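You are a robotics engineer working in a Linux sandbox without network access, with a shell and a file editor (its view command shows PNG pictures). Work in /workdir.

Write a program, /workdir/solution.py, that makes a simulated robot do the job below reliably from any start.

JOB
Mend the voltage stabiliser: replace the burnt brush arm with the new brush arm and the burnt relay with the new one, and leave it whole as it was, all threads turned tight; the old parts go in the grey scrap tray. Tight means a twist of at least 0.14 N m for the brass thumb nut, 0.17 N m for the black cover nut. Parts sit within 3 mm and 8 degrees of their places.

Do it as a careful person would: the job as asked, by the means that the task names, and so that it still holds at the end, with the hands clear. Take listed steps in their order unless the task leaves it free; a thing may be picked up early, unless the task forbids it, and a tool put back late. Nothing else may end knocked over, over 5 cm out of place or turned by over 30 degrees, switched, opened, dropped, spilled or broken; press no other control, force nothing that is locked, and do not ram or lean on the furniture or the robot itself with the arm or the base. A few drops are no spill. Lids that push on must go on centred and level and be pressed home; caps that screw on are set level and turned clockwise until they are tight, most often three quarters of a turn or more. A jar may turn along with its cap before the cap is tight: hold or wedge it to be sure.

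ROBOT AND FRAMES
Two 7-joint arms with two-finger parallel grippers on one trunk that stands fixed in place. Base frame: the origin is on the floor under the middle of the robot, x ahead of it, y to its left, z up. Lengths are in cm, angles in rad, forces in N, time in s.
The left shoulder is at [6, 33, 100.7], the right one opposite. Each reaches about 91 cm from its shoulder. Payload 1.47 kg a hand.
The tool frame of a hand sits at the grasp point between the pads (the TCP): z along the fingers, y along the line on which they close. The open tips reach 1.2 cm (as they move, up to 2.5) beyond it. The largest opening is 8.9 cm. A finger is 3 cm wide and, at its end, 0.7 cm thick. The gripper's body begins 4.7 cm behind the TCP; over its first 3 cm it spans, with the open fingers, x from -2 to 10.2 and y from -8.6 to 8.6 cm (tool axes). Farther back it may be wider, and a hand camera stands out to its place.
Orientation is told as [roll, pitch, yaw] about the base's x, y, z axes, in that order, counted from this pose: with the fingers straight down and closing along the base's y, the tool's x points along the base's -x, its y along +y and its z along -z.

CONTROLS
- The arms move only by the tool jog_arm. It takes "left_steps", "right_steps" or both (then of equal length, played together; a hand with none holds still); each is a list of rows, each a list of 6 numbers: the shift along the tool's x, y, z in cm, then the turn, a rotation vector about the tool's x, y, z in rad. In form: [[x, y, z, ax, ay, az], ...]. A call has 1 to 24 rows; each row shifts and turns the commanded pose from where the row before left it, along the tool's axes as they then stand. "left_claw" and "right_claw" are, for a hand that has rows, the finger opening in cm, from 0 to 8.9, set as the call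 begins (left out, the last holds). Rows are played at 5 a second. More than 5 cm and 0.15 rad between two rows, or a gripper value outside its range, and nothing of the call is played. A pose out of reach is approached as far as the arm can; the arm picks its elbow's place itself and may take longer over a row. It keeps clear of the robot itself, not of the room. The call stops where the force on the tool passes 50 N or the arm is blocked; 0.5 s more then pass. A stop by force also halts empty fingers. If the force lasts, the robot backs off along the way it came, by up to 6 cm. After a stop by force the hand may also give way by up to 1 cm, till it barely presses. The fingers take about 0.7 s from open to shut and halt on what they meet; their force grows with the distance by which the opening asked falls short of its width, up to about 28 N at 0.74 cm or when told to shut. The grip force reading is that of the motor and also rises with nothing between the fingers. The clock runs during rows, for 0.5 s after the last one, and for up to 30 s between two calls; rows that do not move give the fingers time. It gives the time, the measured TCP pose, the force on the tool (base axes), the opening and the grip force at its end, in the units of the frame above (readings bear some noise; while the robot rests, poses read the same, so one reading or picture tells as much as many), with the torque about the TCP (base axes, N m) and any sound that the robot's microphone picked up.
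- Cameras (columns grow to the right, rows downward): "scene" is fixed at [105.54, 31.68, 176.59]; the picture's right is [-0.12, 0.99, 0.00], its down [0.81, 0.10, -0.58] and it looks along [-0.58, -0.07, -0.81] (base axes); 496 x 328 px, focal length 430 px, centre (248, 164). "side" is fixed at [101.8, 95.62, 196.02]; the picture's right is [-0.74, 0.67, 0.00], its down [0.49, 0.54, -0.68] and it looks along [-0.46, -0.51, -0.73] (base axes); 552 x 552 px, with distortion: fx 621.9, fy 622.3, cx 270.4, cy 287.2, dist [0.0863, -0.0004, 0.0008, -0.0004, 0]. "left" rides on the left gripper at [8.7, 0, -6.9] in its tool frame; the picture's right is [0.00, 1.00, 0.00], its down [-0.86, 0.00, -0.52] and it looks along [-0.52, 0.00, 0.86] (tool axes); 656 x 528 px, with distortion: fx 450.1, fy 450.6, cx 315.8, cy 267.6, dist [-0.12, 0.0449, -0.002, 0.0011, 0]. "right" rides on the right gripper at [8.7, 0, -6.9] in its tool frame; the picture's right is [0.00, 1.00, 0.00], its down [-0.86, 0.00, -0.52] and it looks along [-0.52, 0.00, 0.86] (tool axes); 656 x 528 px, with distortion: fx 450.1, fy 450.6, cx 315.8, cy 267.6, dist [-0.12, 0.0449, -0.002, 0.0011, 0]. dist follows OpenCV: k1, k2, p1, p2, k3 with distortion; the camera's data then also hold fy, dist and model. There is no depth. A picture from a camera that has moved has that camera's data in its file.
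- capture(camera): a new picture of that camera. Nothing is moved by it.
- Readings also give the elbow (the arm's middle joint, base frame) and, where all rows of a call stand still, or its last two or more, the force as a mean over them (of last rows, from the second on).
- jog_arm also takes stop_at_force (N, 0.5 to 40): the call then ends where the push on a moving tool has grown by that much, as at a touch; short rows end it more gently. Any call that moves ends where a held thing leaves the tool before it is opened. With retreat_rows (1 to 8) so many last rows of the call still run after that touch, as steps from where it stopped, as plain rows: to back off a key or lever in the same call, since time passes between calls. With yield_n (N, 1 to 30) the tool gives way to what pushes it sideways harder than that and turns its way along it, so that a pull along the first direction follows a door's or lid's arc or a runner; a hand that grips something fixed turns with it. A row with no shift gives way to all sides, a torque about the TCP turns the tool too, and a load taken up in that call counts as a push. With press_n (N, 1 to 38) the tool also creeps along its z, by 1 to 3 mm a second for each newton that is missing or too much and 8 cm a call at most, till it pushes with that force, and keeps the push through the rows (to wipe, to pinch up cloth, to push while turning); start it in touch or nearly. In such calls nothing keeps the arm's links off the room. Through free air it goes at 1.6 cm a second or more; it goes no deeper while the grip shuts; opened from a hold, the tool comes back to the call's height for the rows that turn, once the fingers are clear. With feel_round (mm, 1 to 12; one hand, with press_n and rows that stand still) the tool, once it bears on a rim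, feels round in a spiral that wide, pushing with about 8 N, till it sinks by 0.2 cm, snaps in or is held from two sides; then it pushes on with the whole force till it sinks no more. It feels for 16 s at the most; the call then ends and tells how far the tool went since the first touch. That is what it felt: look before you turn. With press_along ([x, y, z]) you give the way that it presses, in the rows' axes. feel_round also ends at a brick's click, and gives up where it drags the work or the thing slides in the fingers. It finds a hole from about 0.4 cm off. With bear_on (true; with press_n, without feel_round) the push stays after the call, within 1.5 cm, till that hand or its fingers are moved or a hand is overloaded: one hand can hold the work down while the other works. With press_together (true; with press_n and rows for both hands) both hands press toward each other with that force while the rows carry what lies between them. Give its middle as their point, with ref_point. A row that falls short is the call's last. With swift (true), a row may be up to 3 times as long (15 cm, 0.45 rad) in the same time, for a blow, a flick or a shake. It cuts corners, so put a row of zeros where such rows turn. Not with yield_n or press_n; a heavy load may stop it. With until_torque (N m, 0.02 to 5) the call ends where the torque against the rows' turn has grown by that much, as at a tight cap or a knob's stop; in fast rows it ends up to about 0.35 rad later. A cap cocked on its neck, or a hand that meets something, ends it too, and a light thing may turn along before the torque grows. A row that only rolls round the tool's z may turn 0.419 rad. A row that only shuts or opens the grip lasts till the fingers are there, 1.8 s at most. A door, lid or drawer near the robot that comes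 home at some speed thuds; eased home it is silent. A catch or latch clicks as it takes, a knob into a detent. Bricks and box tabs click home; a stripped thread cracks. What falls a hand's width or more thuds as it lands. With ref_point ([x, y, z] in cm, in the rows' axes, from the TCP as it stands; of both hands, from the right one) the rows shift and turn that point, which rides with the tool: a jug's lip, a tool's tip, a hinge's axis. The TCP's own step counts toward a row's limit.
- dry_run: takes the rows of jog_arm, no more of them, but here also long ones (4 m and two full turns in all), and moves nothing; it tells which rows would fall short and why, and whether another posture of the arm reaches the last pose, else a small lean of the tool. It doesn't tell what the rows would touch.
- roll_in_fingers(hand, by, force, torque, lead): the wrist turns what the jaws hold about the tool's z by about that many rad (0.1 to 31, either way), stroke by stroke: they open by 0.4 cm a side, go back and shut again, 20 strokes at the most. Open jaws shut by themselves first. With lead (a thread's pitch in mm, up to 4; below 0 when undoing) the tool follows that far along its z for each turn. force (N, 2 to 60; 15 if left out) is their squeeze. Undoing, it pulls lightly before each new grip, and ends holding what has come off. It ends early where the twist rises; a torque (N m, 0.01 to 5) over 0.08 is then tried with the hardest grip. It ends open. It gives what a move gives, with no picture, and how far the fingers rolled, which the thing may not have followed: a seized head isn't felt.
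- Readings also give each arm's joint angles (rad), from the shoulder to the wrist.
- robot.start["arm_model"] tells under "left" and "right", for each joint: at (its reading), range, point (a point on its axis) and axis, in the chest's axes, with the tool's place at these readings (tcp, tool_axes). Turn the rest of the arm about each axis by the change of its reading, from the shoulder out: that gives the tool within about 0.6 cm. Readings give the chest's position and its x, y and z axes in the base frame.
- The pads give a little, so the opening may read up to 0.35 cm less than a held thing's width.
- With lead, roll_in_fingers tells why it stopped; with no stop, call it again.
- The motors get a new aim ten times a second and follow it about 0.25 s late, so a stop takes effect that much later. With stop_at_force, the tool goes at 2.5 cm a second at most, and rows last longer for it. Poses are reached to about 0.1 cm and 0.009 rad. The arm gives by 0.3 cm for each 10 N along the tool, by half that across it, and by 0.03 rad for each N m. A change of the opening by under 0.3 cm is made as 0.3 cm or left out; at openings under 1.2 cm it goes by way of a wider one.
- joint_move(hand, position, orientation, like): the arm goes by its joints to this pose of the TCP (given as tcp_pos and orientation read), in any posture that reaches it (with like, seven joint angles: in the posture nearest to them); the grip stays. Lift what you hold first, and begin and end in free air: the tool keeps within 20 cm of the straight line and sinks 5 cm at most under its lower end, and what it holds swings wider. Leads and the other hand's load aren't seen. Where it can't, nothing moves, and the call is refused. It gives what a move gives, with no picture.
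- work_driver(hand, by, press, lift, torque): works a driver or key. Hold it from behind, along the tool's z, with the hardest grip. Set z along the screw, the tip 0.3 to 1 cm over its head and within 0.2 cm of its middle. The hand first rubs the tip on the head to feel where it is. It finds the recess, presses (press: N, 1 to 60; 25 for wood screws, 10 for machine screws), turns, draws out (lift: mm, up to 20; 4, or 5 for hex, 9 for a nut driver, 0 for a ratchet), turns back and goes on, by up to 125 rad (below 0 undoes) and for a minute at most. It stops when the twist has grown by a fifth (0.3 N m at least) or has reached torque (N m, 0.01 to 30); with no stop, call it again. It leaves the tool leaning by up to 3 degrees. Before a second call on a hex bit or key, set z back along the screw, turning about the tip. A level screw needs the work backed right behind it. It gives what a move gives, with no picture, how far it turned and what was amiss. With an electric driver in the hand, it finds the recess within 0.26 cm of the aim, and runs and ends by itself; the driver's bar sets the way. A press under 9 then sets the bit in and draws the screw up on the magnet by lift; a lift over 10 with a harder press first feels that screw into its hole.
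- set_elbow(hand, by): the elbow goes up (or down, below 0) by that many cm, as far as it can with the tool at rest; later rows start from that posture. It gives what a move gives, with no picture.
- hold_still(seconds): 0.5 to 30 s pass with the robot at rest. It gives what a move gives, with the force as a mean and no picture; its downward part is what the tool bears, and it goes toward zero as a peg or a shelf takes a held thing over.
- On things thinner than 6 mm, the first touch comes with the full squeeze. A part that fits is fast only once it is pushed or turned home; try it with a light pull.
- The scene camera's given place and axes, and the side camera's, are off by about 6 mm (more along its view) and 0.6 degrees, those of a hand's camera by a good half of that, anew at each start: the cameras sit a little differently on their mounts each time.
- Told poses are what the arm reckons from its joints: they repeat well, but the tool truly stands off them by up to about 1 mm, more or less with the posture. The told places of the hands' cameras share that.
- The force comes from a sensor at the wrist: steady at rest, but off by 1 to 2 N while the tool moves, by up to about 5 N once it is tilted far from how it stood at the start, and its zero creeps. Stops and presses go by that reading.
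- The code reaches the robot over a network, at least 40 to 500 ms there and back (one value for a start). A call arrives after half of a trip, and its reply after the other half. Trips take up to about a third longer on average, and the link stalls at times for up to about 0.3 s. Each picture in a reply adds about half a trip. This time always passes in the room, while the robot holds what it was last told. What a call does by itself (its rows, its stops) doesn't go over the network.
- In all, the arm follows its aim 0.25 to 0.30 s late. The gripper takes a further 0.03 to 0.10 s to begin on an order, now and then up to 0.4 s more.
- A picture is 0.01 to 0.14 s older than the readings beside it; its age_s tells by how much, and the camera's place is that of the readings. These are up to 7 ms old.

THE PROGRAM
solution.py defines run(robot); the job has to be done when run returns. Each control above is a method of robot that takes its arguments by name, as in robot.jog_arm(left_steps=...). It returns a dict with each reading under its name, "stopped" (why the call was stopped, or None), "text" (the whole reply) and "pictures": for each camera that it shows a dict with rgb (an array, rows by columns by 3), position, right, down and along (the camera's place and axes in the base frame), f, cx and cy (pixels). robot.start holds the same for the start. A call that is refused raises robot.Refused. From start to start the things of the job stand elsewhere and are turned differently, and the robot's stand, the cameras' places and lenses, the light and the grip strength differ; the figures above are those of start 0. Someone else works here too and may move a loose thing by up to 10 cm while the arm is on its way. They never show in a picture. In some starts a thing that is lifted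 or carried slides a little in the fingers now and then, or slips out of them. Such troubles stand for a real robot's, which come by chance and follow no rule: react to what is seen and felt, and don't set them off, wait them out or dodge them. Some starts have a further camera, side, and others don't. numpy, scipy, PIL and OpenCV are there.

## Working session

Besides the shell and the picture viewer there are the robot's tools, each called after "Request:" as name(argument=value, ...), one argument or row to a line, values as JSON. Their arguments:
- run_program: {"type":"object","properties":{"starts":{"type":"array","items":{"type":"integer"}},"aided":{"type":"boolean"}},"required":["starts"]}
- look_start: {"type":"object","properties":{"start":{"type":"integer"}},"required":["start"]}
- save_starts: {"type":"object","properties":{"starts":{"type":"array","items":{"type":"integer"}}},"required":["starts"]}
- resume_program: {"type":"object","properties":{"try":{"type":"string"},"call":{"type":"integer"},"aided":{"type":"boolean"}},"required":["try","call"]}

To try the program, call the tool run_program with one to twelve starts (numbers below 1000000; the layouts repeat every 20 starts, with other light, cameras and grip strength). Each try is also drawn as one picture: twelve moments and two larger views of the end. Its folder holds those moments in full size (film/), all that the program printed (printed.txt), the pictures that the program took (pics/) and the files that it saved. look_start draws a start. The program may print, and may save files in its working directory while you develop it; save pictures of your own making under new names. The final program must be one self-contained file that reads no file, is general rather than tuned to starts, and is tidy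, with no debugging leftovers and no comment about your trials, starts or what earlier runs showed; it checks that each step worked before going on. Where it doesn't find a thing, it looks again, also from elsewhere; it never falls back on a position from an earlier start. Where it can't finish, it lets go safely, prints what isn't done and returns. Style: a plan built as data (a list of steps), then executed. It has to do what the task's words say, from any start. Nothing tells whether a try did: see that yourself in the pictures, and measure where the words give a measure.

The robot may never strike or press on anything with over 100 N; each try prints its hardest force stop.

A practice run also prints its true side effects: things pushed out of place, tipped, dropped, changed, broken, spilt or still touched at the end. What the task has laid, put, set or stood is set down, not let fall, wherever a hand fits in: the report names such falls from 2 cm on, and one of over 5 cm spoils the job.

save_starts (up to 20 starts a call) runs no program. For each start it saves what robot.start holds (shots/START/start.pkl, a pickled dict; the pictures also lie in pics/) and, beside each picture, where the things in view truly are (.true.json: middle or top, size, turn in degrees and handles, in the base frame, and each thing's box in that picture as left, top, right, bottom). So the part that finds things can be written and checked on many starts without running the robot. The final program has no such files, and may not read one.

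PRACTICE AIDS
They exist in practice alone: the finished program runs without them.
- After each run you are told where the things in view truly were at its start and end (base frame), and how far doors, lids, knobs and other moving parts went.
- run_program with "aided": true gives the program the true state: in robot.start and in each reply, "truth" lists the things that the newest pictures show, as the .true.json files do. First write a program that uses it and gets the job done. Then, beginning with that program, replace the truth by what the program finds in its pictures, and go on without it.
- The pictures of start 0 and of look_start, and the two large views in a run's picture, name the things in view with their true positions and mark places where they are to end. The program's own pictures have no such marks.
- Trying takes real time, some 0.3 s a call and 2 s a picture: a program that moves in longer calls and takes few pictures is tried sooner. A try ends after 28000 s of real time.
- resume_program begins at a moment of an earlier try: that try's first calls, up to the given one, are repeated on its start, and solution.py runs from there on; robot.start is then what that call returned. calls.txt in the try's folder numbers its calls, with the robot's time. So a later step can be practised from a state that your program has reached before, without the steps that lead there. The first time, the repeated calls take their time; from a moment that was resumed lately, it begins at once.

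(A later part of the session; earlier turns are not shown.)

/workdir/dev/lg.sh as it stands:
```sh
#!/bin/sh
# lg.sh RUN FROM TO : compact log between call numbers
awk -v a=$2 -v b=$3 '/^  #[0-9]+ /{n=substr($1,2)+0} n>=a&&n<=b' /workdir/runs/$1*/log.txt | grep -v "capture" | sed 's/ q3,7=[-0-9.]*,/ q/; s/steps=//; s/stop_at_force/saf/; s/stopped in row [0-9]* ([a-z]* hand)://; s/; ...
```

```bash
cd /workdir; sh dev/lg.sh 045_start338 640 705 200
```

```text
 #641 t1262.9 look_at>travel 24:[0.01,0.02,0.03,0,0,-3.31] claw=7.0 > p[39.96,46.97,98.98] F[0.0,-0.8,0.3] Tz0.01 w6.96 q0.794 
 #642 t1264.7 look_at>travel 6:[-0.01,0,0.01,0,0,-0.69] claw=7.0 > p[39.93,46.94,98.98] F[0.0,-0.6,-0.1] Tz0.01 w6.96 q1.456 
 match chassis n5 (49.97,37.15,75.94 y-110.3 t0.0) -> (49.98,37.20,75.94 y-110.1 t0.0) mid[49.98, 37.2, 76.36] g0.59
 match chassis n9 (49.97,37.93,75.94 y-110.3 t0.0) -> (49.98,37.20,75.94 y-110.1 t0.0) mid[49.98, 37.2, 76.36] g0.33
 match chassis n5 (49.98,37.20,75.94 y-110.1 t0.0) -> (49.98,37.20,75.94 y-110.1 t0.0) mid[49.98, 37.2, 76.36] g0.33
 match new arm n20 (49.47,40.95,83.09 y-30.0 t0.0) -> (40.67,45.33,77.00 y110.7 t177.1) mid[40.14, 46.79, 76.5] g0.88
 match new arm n8 (40.67,45.33,77.00 y110.7 t177.1) -> (40.67,45.33,76.99 y110.7 t177.2) mid[40.14, 46.79, 76.5] g0.89
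 cpu 2.7
 #644 t1269.2 look_at>travel 5:[-0.14,0.08,10.49,0,0,0.01] claw=7.0 > p[40.02,46.84,88.47] F[-0.2,-0.9,0.5] Tz0.02 w6.96 q1.468 
 #646 t1273.1 look_at>travel 16:[-0.02,0.01,-0.04,0,0,2.0] claw=7.0 > p[40.02,46.8,88.5] F[0.2,-0.7,0.2] Tz0.01 w6.96 q-0.475 
 #648 t1277.1 look_at>travel 16:[0.03,-0.05,-0.05,0,0,2.0] claw=7.0 > p[39.98,46.83,88.48] F[-0.2,-0.7,0.5] Tz0.01 w6.96 q-2.416 
 match new arm n8 (40.67,45.33,76.99 y110.7 t177.2) -> (40.66,45.32,76.91 y110.4 t179.5) mid[40.12, 46.77, 76.42] g0.81
 cpu 2.6
 #650 t1284.4 descend>travel 20:[-1.39,2.38,5.21,0.6,0.21,-2.47] claw=6.0 > p[38.9,46.34,82.18] F[0.9,-1.4,0.0] Tz0.19 w5.96 q0.101 
 match new arm n5 (40.66,45.32,76.92 y110.4 t180.0) -> (40.70,45.33,76.92 y110.8 t180.0) mid[40.15, 46.78, 76.42] g0.95
 #652 t1285.6 reach>move 2:[0.06,-0.02,0.07,0.01,0,-0.0] > p[38.99,46.37,82.15] F[1.0,-1.6,0.0] Tz0.21 w5.96 q0.099 
 #653 t1288.1 reach>feel 9:[-2.44,-0.01,2.19,-0.01,0,-0.0] saf=6 > p[38.96,46.38,78.95] F[1.3,-1.2,0.3] Tz0.19 w5.96 q0.18 
 #654 t1288.9 reach>settle 1:[-0.05,0,0.07] > p[38.96,46.39,78.87] F[1.0,-1.4,0.1] Tz0.19 w5.96 q0.182 
 #655 t1290.5 shut_on>claw 1:[0] claw=0.0 > p[38.96,46.36,78.89] F[0.92,-1.38,0.45] Tz0.17 w4.88 q0.178 
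 match new arm n4 (40.74,45.32,76.88 y111.0 t179.8) -> (40.75,45.32,77.16 y111.0 t178.2) mid[40.21, 46.77, 76.67] g0.47
 #657 t1292.0 lift_out>feel 4:[0.89,0,-0.8] saf=9 > p[38.94,46.37,80.02] F[0.7,-1.5,0.1] Tz0.19 w4.88 q0.154 
 cpu 2.5
 #658 t1297.7 descend>travel 17:[18.13,2.6,5.12,0.34,-0.6,-1.95] > p[47.0,58.77,82.54] F[0.7,-0.9,0.0] Tz0.03 w4.88 q3.061 left hand out of reach, approached as far as the arm can: row 12 (row 12: joi
TROUBLE the left hand did not get through @ stand_up>park>set_down>descend>travel>arrive
PRINT Trying again, because the left hand did not get through.
 #659 t1298.9 recover 3:[0] > p[46.98,58.79,82.53] F[0.7,-0.96,-0.2] Tz0.05 w4.88 q3.06 
 #660 t1300.8 recover>feel 7:[-0.48,1.01,-2.78] saf=15 > p[46.72,58.64,84.18] F[1.0,-1.1,-0.4] Tz0.04 w4.88 q3.061 left hand out of reach, approached as far as the arm can: row 5 (row 5: joint 6, 7 at
 #661 t1302.5 straighten>feel 24:[-1.89,4.12,-10.97] saf=15 > p[46.63,58.54,86.32] F[0.9,-1.1,-0.5] Tz0.05 w4.88 q3.061 left hand out of reach, approached as far as the arm can: row 5 (row 5: joint 6,
 #661 joint_move REFUSED it found no way there; nothing moved
PRINT Trying again, because it found no way there; nothing moved.
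 #662 t1303.8 recover 3:[0] > p[46.64,58.53,86.32] F[0.85,-1.17,-0.33] Tz0.05 w4.88 q3.061 
 #663 t1305.7 recover>feel 7:[-0.47,1.05,-2.77] saf=15 > p[46.44,58.47,87.97] F[0.3,-1.0,-0.2] Tz0.06 w4.88 q3.06 left hand out of reach, approached as far as the arm can: row 5 (row 5: joint 6, 7 at 
 #664 t1307.1 straighten>feel 24:[-1.76,4.13,-10.65] saf=15 > p[46.25,58.45,89.41] F[0.6,-1.0,-0.3] Tz0.05 w4.88 q3.063 left hand out of reach, approached as far as the arm can: row 4 (row 4: joint 6,
 #664 joint_move REFUSED it found no way there; nothing moved
PRINT Trying again, because it found no way there; nothing moved.
 #665 t1308.4 recover 3:[0] > p[46.25,58.44,89.39] F[0.73,-1.07,-0.26] Tz0.04 w4.88 q3.063 
 #666 t1309.9 recover>feel 7:[-0.45,1.08,-2.76] saf=15 > p[46.02,58.44,90.54] F[0.5,-0.9,-0.7] Tz0.04 w4.88 q3.061 left hand out of reach, approached as far as the arm can: row 4 (row 4: joint 6, 7 at
 #667 t1311.1 straighten>feel 19:[-1.42,3.49,-8.69] saf=15 > p[45.93,58.51,91.46] F[0.4,-1.0,-0.4] Tz0.05 w4.88 q3.063 left hand out of reach, approached as far as the arm can: row 3 (row 3: joint 6, 
 #667 joint_move REFUSED it found no way there; nothing moved
PRINT Trying again, because it found no way there; nothing moved.
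 #668 t1312.4 recover 3:[0] > p[45.92,58.52,91.44] F[0.41,-1.05,-0.39] Tz0.05 w4.88 q3.063 
 #669 t1313.8 recover>feel 7:[-0.45,1.11,-2.75] saf=15 > p[45.72,58.51,92.67] F[0.7,-0.9,-0.4] Tz0.03 w4.88 q3.061 left hand out of reach, approached as far as the arm can: row 4 (row 4: joint 6, 7 at
 #670 t1315.0 straighten>feel 15:[-1.08,2.78,-6.71] saf=15 > p[45.48,58.45,93.56] F[0.6,-1.0,-0.6] Tz0.05 w4.88 q3.058 left hand out of reach, approached as far as the arm can: row 3 (row 3: joint 6, 
 #670 joint_move REFUSED it found no way there; nothing moved
PRINT GAVE UP 10 ('put_on', 'new arm') it found no way there; nothing moved
 #671 t1316.3 recover 3:[0] > p[45.48,58.46,93.55] F[0.6,-1.05,-0.47] Tz0.06 w4.88 q3.058 
 #672 t1317.6 recover>feel 7:[-0.42,1.15,-2.74] saf=15 > p[45.36,58.48,94.35] F[0.6,-0.9,-0.4] Tz0.04 w4.88 q3.063 left hand out of reach, approached as far as the arm can: row 3 (row 3: joint 6, 7 at
 #673 t1318.8 straighten>feel 12:[-0.79,2.18,-5.16] saf=15 > p[45.17,58.42,95.11] F[0.6,-1.0,-0.3] Tz0.05 w4.88 q3.06 left hand out of reach, approached as far as the arm can: row 3 (row 3: joint 6, 7
 #673 joint_move REFUSED it found no way there; nothing moved
PRINT Trying again, because it found no way there; nothing moved.
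 #674 t1320.1 recover 3:[0] > p[45.16,58.42,95.19] F[0.61,-1.01,-0.41] Tz0.04 w4.88 q3.061 
 #675 t1321.3 recover>feel 7:[-0.41,1.18,-2.73] saf=15 > p[45.02,58.46,95.92] F[0.7,-0.7,-0.3] Tz0.04 w4.88 q3.056 left hand out of reach, approached as far as the arm can: row 3 (row 3: joint 6, 7 at
 #676 t1322.5 straighten>feel 9:[-0.56,1.64,-3.7] saf=15 > p[44.88,58.44,96.65] F[0.6,-1.0,-0.2] Tz0.05 w4.88 q3.065 left hand out of reach, approached as far as the arm can: row 3 (row 3: joint 6, 7 
 #676 joint_move REFUSED it found no way there; nothing moved
PRINT Trying again, because it found no way there; nothing moved.
 #677 t1323.8 recover 3:[0] > p[44.9,58.43,96.75] F[0.86,-1.02,-0.37] Tz0.05 w4.88 q3.068 
 #678 t1325.1 recover>feel 7:[-0.41,1.2,-2.72] saf=15 > p[44.68,58.41,97.42] F[0.8,-1.1,-0.2] Tz0.06 w4.88 q3.06 left hand out of reach, approached as far as the arm can: row 3 (row 3: joint 6, 7 at i
 #679 t1326.3 straighten>feel 6:[-0.33,1.06,-2.34] saf=15 > p[44.51,58.39,98.17] F[0.7,-1.0,-0.3] Tz0.05 w4.88 q3.054 left hand out of reach, approached as far as the arm can: row 3 (row 3: joint 6, 7
 #679 joint_move REFUSED it found no way there; nothing moved
PRINT Trying again, because it found no way there; nothing moved.
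 #680 t1327.6 recover 3:[0] > p[44.51,58.39,98.16] F[0.7,-1.0,-0.37] Tz0.05 w4.88 q3.054 
 #681 t1328.9 recover>feel 7:[-0.38,1.24,-2.7] saf=15 > p[44.35,58.42,98.89] F[0.9,-1.1,-0.4] Tz0.05 w4.88 q3.067 left hand out of reach, approached as far as the arm can: row 3 (row 3: joint 6, 7 at 
 #682 t1330.1 straighten>feel 3:[-0.14,0.46,-1.01] saf=15 > p[44.13,58.39,99.63] F[0.5,-0.8,-0.6] Tz0.05 w4.88 q3.063 left hand out of reach, approached as far as the arm can: row 3 (row 3: joint 6, 7
 #682 joint_move REFUSED it found no way there; nothing moved
PRINT Trying again, because it found no way there; nothing moved.
 #683 t1331.4 recover 3:[0] > p[44.13,58.4,99.61] F[0.53,-0.79,-0.46] Tz0.04 w4.88 q3.063 
 #684 t1332.6 recover>feel 7:[-0.34,1.26,-2.7] saf=15 > p[43.97,58.38,100.32] F[0.7,-1.1,-0.3] Tz0.08 w4.88 q3.056 left hand out of reach, approached as far as the arm can: row 3 (row 3: joint 6, 7 at
 #685 t1333.5 straighten>feel 1:[0] saf=15 > p[43.97,58.38,100.31] F[0.75,-1.07,-0.33] Tz0.06 w4.88 q3.056 
 #685 joint_move REFUSED it found no way there; nothing moved
PRINT Trying again, because it found no way there; nothing moved.
 #686 t1334.7 recover 3:[0] > p[43.97,58.38,100.31] F[0.75,-1.09,-0.33] Tz0.07 w4.88 q3.056 
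 #687 t1336.0 recover>feel 7:[-0.34,1.29,-2.69] saf=15 > p[43.85,58.38,101.0] F[0.6,-1.0,-0.1] Tz0.05 w4.88 q3.06 left hand out of reach, approached as far as the arm can: row 3 (row 3: joint 6, 7 at 
 #688 t1336.8 straighten>feel 1:[0] saf=15 > p[43.83,58.39,100.98] F[0.69,-1.01,-0.07] Tz0.05 w4.88 q3.06 
 #688 joint_move REFUSED it found no way there; nothing moved
 cpu 2.3
 #689 t1340.0 descend>travel 9:[8.32,1.67,19.28,0.28,-0.06,-0.67] > p[43.78,58.5,100.54] F[0.8,-0.9,-0.1] Tz0.06 w4.88 q3.065 left hand out of reach, approached as far as the arm can: row 1 (row 1: jo
TROUBLE the left hand did not get through @ withdraw>park>set_down>descend>travel>arrive
PRINT Trying again, because the left hand did not get through.
 #690 t1341.2 recover 3:[0] > p[43.78,58.49,100.55] F[0.75,-0.99,-0.08] Tz0.06 w4.88 q3.065 
 #691 t1342.5 recover>feel 7:[-0.34,1.29,-2.69] saf=15 > p[43.64,58.49,101.22] F[0.6,-1.0,-0.5] Tz0.06 w4.88 q3.06 left hand out of reach, approached as far as the arm can: row 3 (row 3: joint 6, 7 at
 #692 t1343.3 straighten>feel 1:[0] saf=15 > p[43.64,58.48,101.2] F[0.58,-0.93,-0.54] Tz0.05 w4.88 q3.06 
 #692 joint_move REFUSED it found no way there; nothing moved
PRINT Trying again, because it found no way there; nothing moved.
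 #693 t1344.6 recover 3:[0] > p[43.64,58.48,101.2] F[0.58,-0.94,-0.53] Tz0.05 w4.88 q3.06 
 #694 t1345.8 recover>feel 7:[-0.34,1.31,-2.68] saf=15 > p[43.43,58.45,101.87] F[1.1,-1.0,-0.4] Tz0.05 w4.88 q3.061 left hand out of reach, approached as far as the arm can: row 3 (row 3: joint 6, 7 a
 #695 t1346.7 straighten>feel 1:[0] saf=15 > p[43.43,58.45,101.85] F[1.03,-0.98,-0.29] Tz0.05 w4.88 q3.061 
 #695 joint_move REFUSED it found no way there; nothing moved
PRINT Trying again, because it found no way there; nothing moved.
 #696 t1348.0 recover 3:[0] > p[43.43,58.45,101.85] F[1.03,-0.96,-0.28] Tz0.06 w4.88 q3.061 
 #697 t1349.2 recover>feel 7:[-0.33,1.33,-2.67] saf=15 > p[43.27,58.4,102.59] F[0.9,-1.0,0.0] Tz0.07 w4.88 q3.058 left hand out of reach, approached as far as the arm can: row 3 (row 3: joint 6, 7 at 
 #698 t1350.0 straighten>feel 1:[0] saf=15 > p[43.24,58.42,102.62] F[0.58,-0.98,-0.24] Tz0.08 w4.88 q3.058 
 #698 joint_move REFUSED it found no way there; nothing moved
PRINT Trying again, because it found no way there; nothing moved.
 #699 t1351.3 recover 3:[0] > p[43.24,58.42,102.61] F[0.58,-0.98,-0.25] Tz0.06 w4.88 q3.058 
 #700 t1352.3 recover>feel 7:[-0.3,1.35,-2.66] saf=15 > p[43.15,58.4,102.91] F[0.5,-1.3,-0.3] Tz0.09 w4.88 q3.061 left hand out of reach, approached as far as the arm can: row 2 (row 2: joint 6, 7 at 
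 #701 t1353.2 straighten>feel 1:[0] saf=15 > p[43.15,58.41,102.9] F[0.45,-1.22,-0.31] Tz0.08 w4.88 q3.061 
 #701 joint_move REFUSED it found no way there; nothing moved
PRINT Trying again, because it found no way there; nothing moved.
 #702 t1354.5 recover 3:[0] > p[43.15,58.41,102.9] F[0.45,-1.24,-0.29] Tz0.07 w4.88 q3.061 
 #703 t1355.5 recover>feel 7:[-0.3,1.35,-2.66] saf=15 > p[43.04,58.4,103.35] F[0.5,-0.9,-0.3] Tz0.06 w4.88 q3.06 left hand out of reach, approached as far as the arm can: row 2 (row 2: joint 6, 7 at i
 #704 t1356.3 straighten>feel 1:[0] saf=15 > p[43.05,58.41,103.31] F[0.62,-1.17,-0.24] Tz0.08 w4.88 q3.061 
 #704 joint_move REFUSED it found no way there; nothing moved
 #705 t1357.6 hold_still seconds=0.5 > p[43.05,58.41,103.32] F[0.61,-1.17,-0.24] Tz0.09 w4.88 q3.061 
```

```bash
cd /workdir; cat src/a_head.py src/c_things.py src/d_hand.py
```

```text
"""Mends the voltage stabiliser: a new brush arm and a new relay, the burnt ones in the scrap tray.

The left hand does the work and measures everything by fitting edge models to the pictures of its
camera. The right hand holds the chassis down while the relay is pulled, and fetches parts that have
fallen out of the left one's reach. Lengths are in cm.
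"""
from collections import namedtuple
from functools import lru_cache, partial
from itertools import islice

import cv2
import numpy as np
from scipy.ndimage import gaussian_filter, gaussian_filter1d, median_filter
from scipy.spatial.transform import Rotation


class Trouble(Exception):
    """A step did not go as planned."""


class NoGrip(Trouble):
    """A part lies where no hand fits in."""

    def __init__(self, part):
        super().__init__(f"there is no way to grip the {part}")
        self.part = part


# ---------------------------------------------------------------- frames and kinematics

UP = np.array([0.0, 0.0, 1.0])
DOWN = np.diag([-1.0, 1.0, -1.0])  # the tool's axes with the fingers straight down
WRIST = 24.7  # how far the wrist lies behind the TCP


def rot(v):
    """The rotation matrix of a rotation vector."""
    return cv2.Rodrigues(np.asarray(v, float))[0]


def rotvec(R):
    return Rotation.from_matrix(R).as_rotvec()


def rot_z(a):
    c, s = np.cos(a), np.sin(a)
    return np.array([[c, -s, 0], [s, c, 0], [0, 0, 1.0]])


def wrap(a, period=2 * np.pi):
    return (a + period / 2) % period - period / 2


def length(v):
    return float(np.linalg.norm(v))


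def unit(v):
    return np.asarray(v, float) / length(v)


class Pose:
    """A rigid frame: its origin p and its axes R."""

    def __init__(self, p, R=None):
        self.p = np.array(p, float)
        self.R = np.eye(3) if R is None else np.array(R, float)

    def __matmul__(self, other):
        if isinstance(other, Pose):
            return Pose(self @ other.p, self.R @ other.R)
        return np.asarray(other, float) @ self.R.T + self.p

    def inverse(self):
        return Pose(-self.R.T @ self.p, self.R.T)

    def shifted(self, by):
        return Pose(self.p + by, self.R)

    def raised(self, by):
        return self.shifted([0, 0, by])

    def at_height(self, z):
        return self.raised(z - self.p[2])

    def turned(self, yaw):
        """The frame after a turn about the vertical through its origin."""
        return Pose(self.p, rot_z(yaw) @ self.R)

    def nudged(self, step):
        """The frame after a shift and a turn along its own axes."""
        return Pose(self @ step[:3], self.R @ rot(step[3:]))

    def away(self, other):
        """The level distance to another frame."""
        return length((self.p - other.p)[:2])

    @property
    def yaw(self):
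        return np.arctan2(self.R[1, 0], self.R[0, 0])

    @property
    def tilt(self):
        return np.arccos(np.clip(self.R[2, 2], -1, 1))


def upright(x, y, z, yaw=0.0):
    return Pose([x, y, z], rot_z(yaw))


def pointing_down(x, y, z, yaw=0.0):
    """A tool pose with the fingers straight down; its camera looks towards `yaw`."""
    return Pose([x, y, z], rot_z(yaw) @ DOWN)


def leaning(bearing, tilt, roll=0.0):
    """Tool axes with the fingers tilted out of the vertical towards a bearing."""
    return rot_z(bearing) @ rot([0, -tilt, 0]) @ DOWN @ rot_z(roll)


class Linkage:
    """Kinematics of one arm, from the robot's own arm model."""

    def __init__(self, model, chest):
        self.at = np.array(model["at"])
        self.limits = np.array(model["range"])
        self.points = np.array(model["point"]) + chest
        self.axes = np.array(model["axis"])
        self.axes /= np.linalg.norm(self.axes, axis=1)[:, None]
        self.tcp = np.array(model["tcp"]) + chest
        self.tool = np.array(model["tool_axes"]).T
        self.shoulder = self.points[0]
        self.sign = np.sign(self.axes[0, 2])

    def forward(self, q):
        R, t, points, axes = np.eye(3), np.zeros(3), [], []
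        for p, a, d in zip(self.points, self.axes, np.asarray(q) - self.at):
            points.append(R @ p + t)
            axes.append(R @ a)
            step = rot(a * d)
            t = t + R @ (p - step @ p)
            R = R @ step
        return R @ self.tcp + t, R @ self.tool, np.array(points), np.array(axes)

    def bearing(self, p):
        return np.arctan2(p[1] - self.shoulder[1], p[0] - self.shoulder[0])

    def solve(self, pose):
        """Joint angles for a pose with the elbow up, or None where there are none."""
        p, R = pose.p, pose.R
        bearing = self.bearing(p - WRIST * R[:, 2])
        lean = np.arctan2(R[:, 2] @ rot_z(bearing)[:, 0], -R[2, 2])
        q = np.array([self.sign * bearing, 0.3, 0, 1.9, 0, 1.1 - lean, 0])
        _, now, _, axes = self.forward(q)
        q[6] = np.arctan2(np.cross(now[:, 0], R[:, 0]) @ axes[6], now[:, 0] @ R[:, 0])
        free = [0, 1, 3, 4, 5, 6]
        for _ in range(40):
            at, now, points, axes = self.forward(q)
            error = np.r_[(p - at) / 30, cv2.Rodrigues(R @ now.T)[0].ravel()]
            if np.abs(error).max() < 5e-4:
                q[6] = wrap(q[6])
                return q
            J = np.c_[np.cross(axes, at - points) / 30, axes][free].T
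            q[free] += np.clip(np.linalg.solve(J.T @ J + 1e-4 * np.eye(6), J.T @ error), -0.4, 0.4)
            q[3] = np.clip(q[3], 0.5, 3.1)
        return None

    def ease(self, pose):
        """How far the joints stay from their limits, and the elbow from straight; below 0: out of reach."""
        q = self.solve(pose)
        if q is None:
            return -1.0
        return min((q - self.limits[:, 0]).min(), (self.limits[:, 1] - q).min(), q[3] - 0.5)


# ---------------------------------------------------------------- the things of the job


class Shape:
    """The model of a thing. Its frame lies at its foot, with x along its long side.

    `solids` are convex sets of points that enclose it; of a part, the first is the one to be held.
    `size` is its radius, `cue` its material, and it looks the same after a turn by `period` (0: after any).
    `rests` are the ways in which a part may come to lie, and `aim` is where it is best held.
    """

    def __init__(self, edges, marks, solids, size, period, cue="", rests=(np.eye(3),), aim=None):
        self.edges, self.marks, self.solids, self.size, self.period = edges, marks, solids, size, period
        self.cue, self.rests = cue, rests
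        self.points = np.concatenate(solids)
        self.low, self.high = solids[0].min(0), solids[0].max(0)
        self.middle = (self.low + self.high) / 2
        self.aim = self.middle if aim is None else np.array(aim, float)


WALL_TOP, COVER_TOP, STUD_TOP = 8.8, 9.0, 10.2
HUB = (-2.6, 0.4)  # the middle of the coil, on the chassis
PITCH, COLLAR = 0.1, 0.4  # of the nuts
ON_SIDE, ON_END, ON_TOP = rot([np.pi / 2, 0, 0]), rot([0, np.pi / 2, 0]), rot([np.pi, 0, 0])


def nut_shape(radius, neck, height, cue):
    """A knurled drum on a narrower collar."""
    top = on_face(UP, circle(0, 0, height, 0.27, count=16))
    underside = on_face(-UP, circle(0, 0, 0, 0.27, count=16), circle(0, 0, 0, neck, count=20))
    return Shape(Samples(*drum_ridges(radius, COLLAR, height, cue, 32), *top, *underside),
                 Samples(*halo(drum_ridges(radius, COLLAR, height, cue, 10), 0.35, 0.5)),
                 [np.r_[drum(0, 0, (COLLAR, height), radius), drum(0, 0, (0,), neck)]],
                 1.8, 0, cue, (np.eye(3), ON_SIDE, ON_TOP, rot([0.72, 0, 0])))


def arm_shape(cue):
    body = (-0.9, 4), (-0.8, 0.8), (0, 1)
    top = on_face(UP, *rectangle((2.1, 3.8), (-0.3, 0.3), 1.02, "yellow", gap=0.12),
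                  circle(0, 0, 1, 0.27, count=12), circle(1.2, 0, 1, 0.21, count=12))
    underside = on_face(-UP, circle(0, 0, 0, 0.27, count=12), circle(1.2, 0, 0, 0.21, count=12))
    strip = spots("yellow", [(2.4, 0, 1), (3, 0, 1), (3.5, 0, 1)], UP)
    return Shape(Samples(*box_ridges(body, cue, 0.2), *top, *underside),
                 Samples(*halo(box_ridges(body, cue, 1.2), 0.3, 0.6), strip),
                 [block(*body, 1), block((3, 3.7), (-0.3, 0.3), (-0.6, 0))], 2.5, 2 * np.pi, cue,
                 (np.eye(3), ON_TOP, ON_SIDE, ON_SIDE.T, ON_END.T), (0.7, 0, 0.5))


def relay_shape(cue):
    body = (-1.4, 1.4), (-1.05, 1.05), (0, 3.3)
    return Shape(Samples(*box_ridges(body, cue, 0.17)), Samples(*halo(box_ridges(body, cue, 1), 0.35, 0.6)),
                 [block(*body, 1), block((-0.75, 0.75), (-0.3, 0.3), (-0.8, 0))], 2.4, np.pi, cue,
                 (np.eye(3), ON_SIDE, ON_END))


def tray_shape(half_x, half_y, height, cue):
    x, y = np.array([-half_x, half_x]), np.array([-half_y, half_y])
    edges = Samples(*rectangle(x, y, height, cue, -1, 0.3, 1), *rectangle(x, y, 0.1, "", 1, 0.6, 1),
                    *rectangle(x + [0.3, -0.3], y + [0.3, -0.3], height, "", 1, 0.6, 1))
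    marks = Samples(*rectangle(x * 0.82, y * 0.82, height / 2, cue, gap=3),
                    *[piece for other in ("-" + cue, "wood") for z, facing in ((height, -1), (0, 1))
                      for piece in rectangle(x * 1.18, y * 1.18, z, other, facing, 3)])
    rims = [block(x, s * (half_y - np.array([0, 0.7])), (0, height)) for s in (1, -1)]
    rims += [block(s * (half_x - np.array([0, 0.7])), y, (0, height)) for s in (1, -1)]
    return Shape(edges, marks, [block(x, y, (0, 0.35)), *rims], 8.5, np.pi)


def cover_shape():
    x, y = (-8.55, 8.55), (-6.1, 6.1)
    skirts = [edge((8.55 * e, *a), (8.55 * e, *b), out, "red", (e, 0, 0), 0.6) for e in (1, -1)
              for a, b, out in (((-6.1, 0.8), (6.1, 0.8), (0, 0, -1)), ((-6.1, 1), (-6.1, 8.5), (0, -1, 0)),
                                ((6.1, 1), (6.1, 8.5), (0, 1, 0)))]
    edges = Samples(*rectangle(x, y, COVER_TOP, "red", -1, 0.3, 0.3),
                    *rectangle(x, y, COVER_TOP, "", 1, 0.4, 0.3), *skirts)
    marks = Samples(*rectangle((-7.4, 7.4), (-5, 5), COVER_TOP, "red", gap=3),
                    *[spots("red", [(8.55 * e, -5, 2), (8.55 * e, 5, 2)], (e, 0, 0)) for e in (1, -1)],
                    spots("cool", [(-2.5, 0, 12), (0, 0, 12), (2.5, 0, 12)]),
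                    *rectangle((-9.7, 9.7), (-7.2, 7.2), COVER_TOP, "-red", -1, 3),
                    spots("-red", [(a, b, COVER_TOP) for a in (-6, 0, 6) for b in (-7.2, 7.2)]))
    solids = [block((-4.2, 4.2), (-0.7, 0.7), (9.8, 12), 2), block(x, y, (WALL_TOP, COVER_TOP), 2),
              *[block((8.55 * e,), y, (0.8, COVER_TOP), 2) for e in (1, -1)]]
    slants = [rot(tilt * axis) for tilt in (0.25, 0.5, 0.8) for axis in spokes(8, 0)[:4]]
    return Shape(edges, marks, solids, 7.0, np.pi, "red", (np.eye(3), *slants))


def chassis_shape():
    x, sides = (-8.2, 8.2), ((-6, -5.7), (5.7, 6))
    walls = [block(x, y, (0, WALL_TOP)) for y in sides]
    screens = walls + [block((-5.8, 0.6), (-2.8, 3.6), (0, 4.9))]
    rims = [piece for y in sides for piece in rectangle(x, y, WALL_TOP, "white", gap=0.7)]
    ends = [edge((8.19 * e, *a), (8.19 * e, *b), (e, 0, 0), "white", (-e, 0, 0), 0.45) for e in (1, -1)
            for a, b in (((-5.7, 0.84), (5.7, 0.84)), ((-5.7, 1), (-5.7, WALL_TOP)), ((5.7, 1), (5.7, WALL_TOP)))]
    board = rectangle((2.2, 7.75), (-3.2, 2.8), 1.26, "green", gap=0.4)
    coil = [circle(*HUB, 5.01, 2.88, count=40), circle(*HUB, 5.53, 1.7, "", -1)]
    marks = Samples(circle(*HUB, 5, 3.3, "brown", count=10),
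                    spots("green", [(7.2, 2.2, 1.26), (5.5, 2.2, 1.26), (7.3, -2.8, 1.26)]),
                    spots("white", [(a, b, 7.5) for a in (-7, -3.5, 0, 3.5, 7) for b in (-5.69, 5.69)]),
                    *rectangle((-9.4, 9.4), (-7, 7), WALL_TOP, "-white", -1, 3), solids=screens)
    solids = [block(x, (-6, 6), (0, 0.85)), *walls, block((2.2, 7.75), (-3.2, 2.8), (0, 1.4)),
              block((3.2, 6.35), (-2, 0.4), (0, 3.3)), drum(3, 1.9, (0, 2.7), 0.45),
              drum(*HUB, (0, 5), 4.05, 24), drum(*HUB, (0, 5.55), 1.7), drum(*HUB, (0, 7.65), 0.25),
              *[drum(7 * s, 4 * s, (0, z), r) for s in (1, -1) for z, r in ((WALL_TOP, 0.5), (STUD_TOP, 0.25))]]
    return Shape(Samples(*rims, *ends, *board, *coil, solids=screens), marks, solids, 7.0, 2 * np.pi)


BLACK_NUT = nut_shape(1.17, 0.73, 1.6, "cool")
SHAPES = {"cover": cover_shape(), "chassis": chassis_shape(),
          "spares tray": tray_shape(5.5, 7, 1.6, "green"), "scrap tray": tray_shape(6.5, 5.5, 2.8, "cool"),
          "first cover nut": BLACK_NUT, "second cover nut": BLACK_NUT, "brass nut": nut_shape(1.08, 0.61, 1.5, "brass"),
          "burnt arm": arm_shape("soot"), "new arm": arm_shape("white"),
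          "burnt relay": relay_shape("brown"), "new relay": relay_shape("yellow")}

# Where the parts belong on the chassis, and how far above that they first meet a stud or the socket.
Seat = namedtuple("Seat", "pose entry")
ARM_SEAT, RELAY_SEAT = Seat(upright(*HUB, 5.6), 2.05), Seat(upright(4.8, -0.8, 3.3), 0.8)
SEATS = {"cover": Seat(upright(0, 0, 0), 1.4), "brass nut": Seat(upright(*HUB, 6.6), 1.05),
         "first cover nut": Seat(upright(7, 4, COVER_TOP), 1.2),
         "second cover nut": Seat(upright(-7, -4, COVER_TOP), 1.2),
         "burnt arm": ARM_SEAT, "new arm": ARM_SEAT, "burnt relay": RELAY_SEAT, "new relay": RELAY_SEAT}

RELAY_LID = np.stack(np.meshgrid(np.arange(-1.3, 1.31, 0.04), np.arange(-0.92, 0.93, 0.04), 3.3), -1)[:, :, 0]

# The blocks that the new parts stand on in their tray, in the parts' frames.
HOLDERS = {"new arm": block((-0.9, 2.7), (-1.05, 1.05), (-1, 0)),
           "new relay": block((-1.8, 1.8), (-1.25, 1.25), (-1.3, 0))}


# ---------------------------------------------------------------- a hand

STILL = [0.0] * 6
ARM_SPAN = 71.0  # from the shoulder to the wrist, with the elbow still bent
STROKE = 2.6  # how far the wrist rolls to either side
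GIVE = np.array([0.025, 0.025, 0.04])  # how far the arm gives for each newton
LENS = Pose([8.7, 0, -6.9], rot([0, -0.5433, 0]) @ rot_z(np.pi / 2))  # a hand's camera in the tool's frame


class Hand:
    """One arm with its gripper and its camera."""

    def __init__(self, robot, side):
        self.robot, self.side = robot, side
        self.linkage = Linkage(robot.start["arm_model"][side], np.array(robot.start["chest position"]))
        self.mount = np.zeros(6)
        self.offset = np.zeros(3)  # from the tool's reading to where the camera's place puts the tool
        self.load = 0.0  # the width of what it holds
        self.aim = None  # the commanded pose, while it bears on something
        self.rest = np.zeros(3)  # what the force reads in free air
        self.read(robot.start)
        self.gain = finger_gain(View(robot.start["pictures"][side]).hide_fingers(self.pose, self.opening))

    def read(self, reply):
        """Takes in a reply, and tells why its call was stopped, if it was."""
        own = {key[len(self.side) + 1:]: value for key, value in reply.items() if key.startswith(self.side + "_")}
        axes = Rotation.from_euler("xyz", own["orientation"]).as_matrix() @ DOWN
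        self.pose = Pose(own["tcp_pos"] + self.offset, axes)
        self.force = np.array(own.get("mean force", own["contact_force"]))
        self.opening = own["width"]
        self.twist = self.linkage.sign * own["joint angles"][6]
        self.swivel = abs(own["joint angles"][2])  # how far the elbow has swung out of its usual posture
        stopped = reply.get("stopped")
        if self.load and (self.opening < self.load - 0.5 or "left the tool" in (stopped or "")):
            raise Trouble("the part slipped from the fingers")
        return stopped

    def view(self):
        """A new picture, with the hand's own fingers left out."""
        view = View(self.robot.capture(camera=self.side)["pictures"][self.side], self.mount, self.gain)
        tool = view.told @ LENS.inverse()
        self.offset = self.offset + tool.p - self.pose.p
        self.pose = tool
        return view.hide_fingers(tool, self.opening)

    def overreach(self, pose):
        """By how much a pose lies beyond the arm's comfortable reach."""
        return length(pose @ [0, 0, -WRIST] - self.linkage.shoulder) - ARM_SPAN

    def within_reach(self, pose):
        """The pose, drawn towards the shoulder as far as it has to be."""
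        inward = -0.25 * rot_z(self.linkage.bearing(pose.p))[:, 0]
        for _ in range(200):
            if self.overreach(pose) > 0:
                pose = pose.shifted(inward)
        return pose

    def twist_at(self, pose):
        """How far the wrist is rolled, clockwise, at a pose whose fingers point about down."""
        return wrap(self.linkage.bearing(pose.p) - np.arctan2(-pose.R[0, 1], pose.R[1, 1]) + np.pi)

    def down_at(self, p, twist=0.0):
        """The pose with the fingers straight down and the wrist rolled by `twist`."""
        return pointing_down(*p, self.linkage.bearing(p) + np.pi - twist)

    def over(self, p, distance, twist=0.0):
        """The pose that points at a place from a distance, leaning outwards as far as it must to reach."""
        for tilt in np.radians(np.arange(0, 61, 5)):
            R = leaning(self.linkage.bearing(p), tilt, np.pi + twist)
            pose = Pose(p - distance * R[:, 2], R)
            if self.overreach(pose) <= 0:
                break
        return self.within_reach(pose)

    def jog(self, rows, claw=None, **options):
        """Plays rows, and tells why they were stopped, if they were."""
        if claw is not None:
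            options[self.side + "_claw"] = float(claw)
        rows = np.asarray(rows, float).tolist()
        for first in range(0, len(rows), 24):
            reply = self.robot.jog_arm(**{self.side + "_steps": rows[first:first + 24]}, **options)
            stopped = self.read(reply)
            if stopped or "out of reach" in reply["text"]:
                return stopped
        return None

    def way_to(self, goal, pace):
        """Poses along a straight line, with the wrist rolling the way for which it has room."""
        start = self.pose
        change = start.R.T @ goal.R
        roll = np.arctan2(change[1, 0] - change[0, 1], change[0, 0] + change[1, 1])
        if length(rotvec(change)) > 0.5:
            joints = self.linkage.solve(goal)
            twist = self.twist_at(goal) if joints is None else self.linkage.sign * joints[6]
            spin = twist - self.twist - wrap(self.linkage.bearing(goal.p) - self.linkage.bearing(start.p))
            roll = spin + wrap(roll - spin)
        swing = rotvec(change @ rot_z(-roll))
        count = int(max(length(goal.p - start.p) / pace, np.hypot(roll, length(swing)) / 0.14)) + 1
        return [Pose(start.p + s * (goal.p - start.p), start.R @ rot(s * swing) @ rot_z(s * roll))
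                for s in np.linspace(0, 1, count + 1)]

    def follow(self, way, claw=None, **options):
        steps = [a.inverse() @ b for a, b in zip(way, way[1:])]
        return self.jog([np.r_[step.p, rotvec(step.R)] for step in steps] + [STILL] * (not options), claw, **options)

    def arrive(self, way, claw=None):
        """Follows a way through free air, and makes up for a small miss of its end."""
        stopped = self.follow(way, claw)
        if not stopped and 0.4 < length(way[-1].p - self.pose.p) < 3:
            stopped = self.follow(self.way_to(way[-1], 1.0))
        if stopped or length(way[-1].p - self.pose.p) > 1.5 or length(rotvec(way[-1].R.T @ self.pose.R)) > 0.3:
            raise Trouble(f"the {self.side} hand did not get through")

    def move(self, goal, claw=None, pace=3.0):
        self.arrive(self.way_to(goal, pace), claw)

    def swing(self, goal):
        """Goes to a pose by the joints, ending with the elbow up."""
        joints = self.linkage.solve(goal)
        if joints is None:
            raise Trouble(f"the {self.side} hand cannot reach its place")
        orientation = Rotation.from_matrix(goal.R @ DOWN).as_euler("xyz")
        if self.read(self.robot.joint_move(hand=self.side, position=(goal.p - self.offset).tolist(),
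                                           orientation=orientation.tolist(), like=joints.tolist())):
            raise Trouble(f"the {self.side} hand did not get through")

    def feel(self, goal, force=3.0, pace=0.12):
        """Goes straight towards a pose until it meets something, and tells whether it did."""
        return self.follow(self.way_to(goal, pace), stop_at_force=force) is not None

    def settle(self, goal):
        """Works off what is left of the way to a pose."""
        for gain in (1.0, 0.7, 0.6):
            step = self.pose.inverse() @ goal
            turn = rotvec(step.R)
            if length(step.p) > 0.07 or length(turn) > 0.007:
                self.jog([gain * np.r_[step.p, turn]])

    def claw(self, opening):
        self.jog([STILL], opening)

    def rise(self, by):
        """A row that goes straight up."""
        return np.r_[by * self.pose.R[2], 0, 0, 0]

    def roll(self, angle, lead=0.0, then=(), **options):
        """Rolls clockwise about the fingers' axis, advancing by `lead` for each turn."""
        count = int(abs(angle) / 0.415) + 1
        row = [0, 0, lead * angle / count / (2 * np.pi), 0, 0, angle / count]
        return self.jog([row] * count + list(then), **options)

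    def press(self, force, seconds=1.0, **options):
        """Pushes straight down with a force."""
        self.jog([STILL] * int(5 * seconds), press_n=force, press_along=(-self.pose.R[2]).tolist(), **options)

    def bear(self, force, floor=-np.inf):
        """Pushes down from a touch, step by step up to a force or down to a height, and keeps pushing.

        The arm gives sideways under a load, so each step also steers against drift and sideways force.
        """
        self.aim = start = self.pose
        for _ in range(30):
            if self.push[2] > force or self.pose.p[2] < floor:
                break
            drift = self.pose.inverse() @ start.at_height(self.pose.p[2])
            row = 0.7 * np.r_[drift.p, rotvec(drift.R)]
            row[:3] += (GIVE * self.push * [1, 1, 0] - 0.2 * UP) @ self.pose.R
            self.aim = self.aim.nudged(row)
            if self.jog([row, STILL, STILL, STILL]):
                self.aim = None
                break

    def relax(self):
        """Takes back the push of `bear`."""
        aim, self.aim = self.aim, None
        if aim:
            self.follow([aim, self.pose])

    def tare(self):
        """Notes what the force reads at rest and in free air."""
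        self.jog([STILL] * 3)
        self.rest = self.force

    @property
    def push(self):
        """The force with which something pushes on the tool."""
        return self.force - self.rest

    def ease_off(self):
        """Gives way until the tool bears hardly more than it did in free air."""
        for _ in range(3):
            excess = np.r_[self.push[:2], max(self.push[2] - 1, 0)]
            if length(excess / [2.5, 2.5, 1]) > 1:
                self.jog([np.r_[GIVE * excess @ self.pose.R, 0, 0, 0], STILL, STILL, STILL])
```

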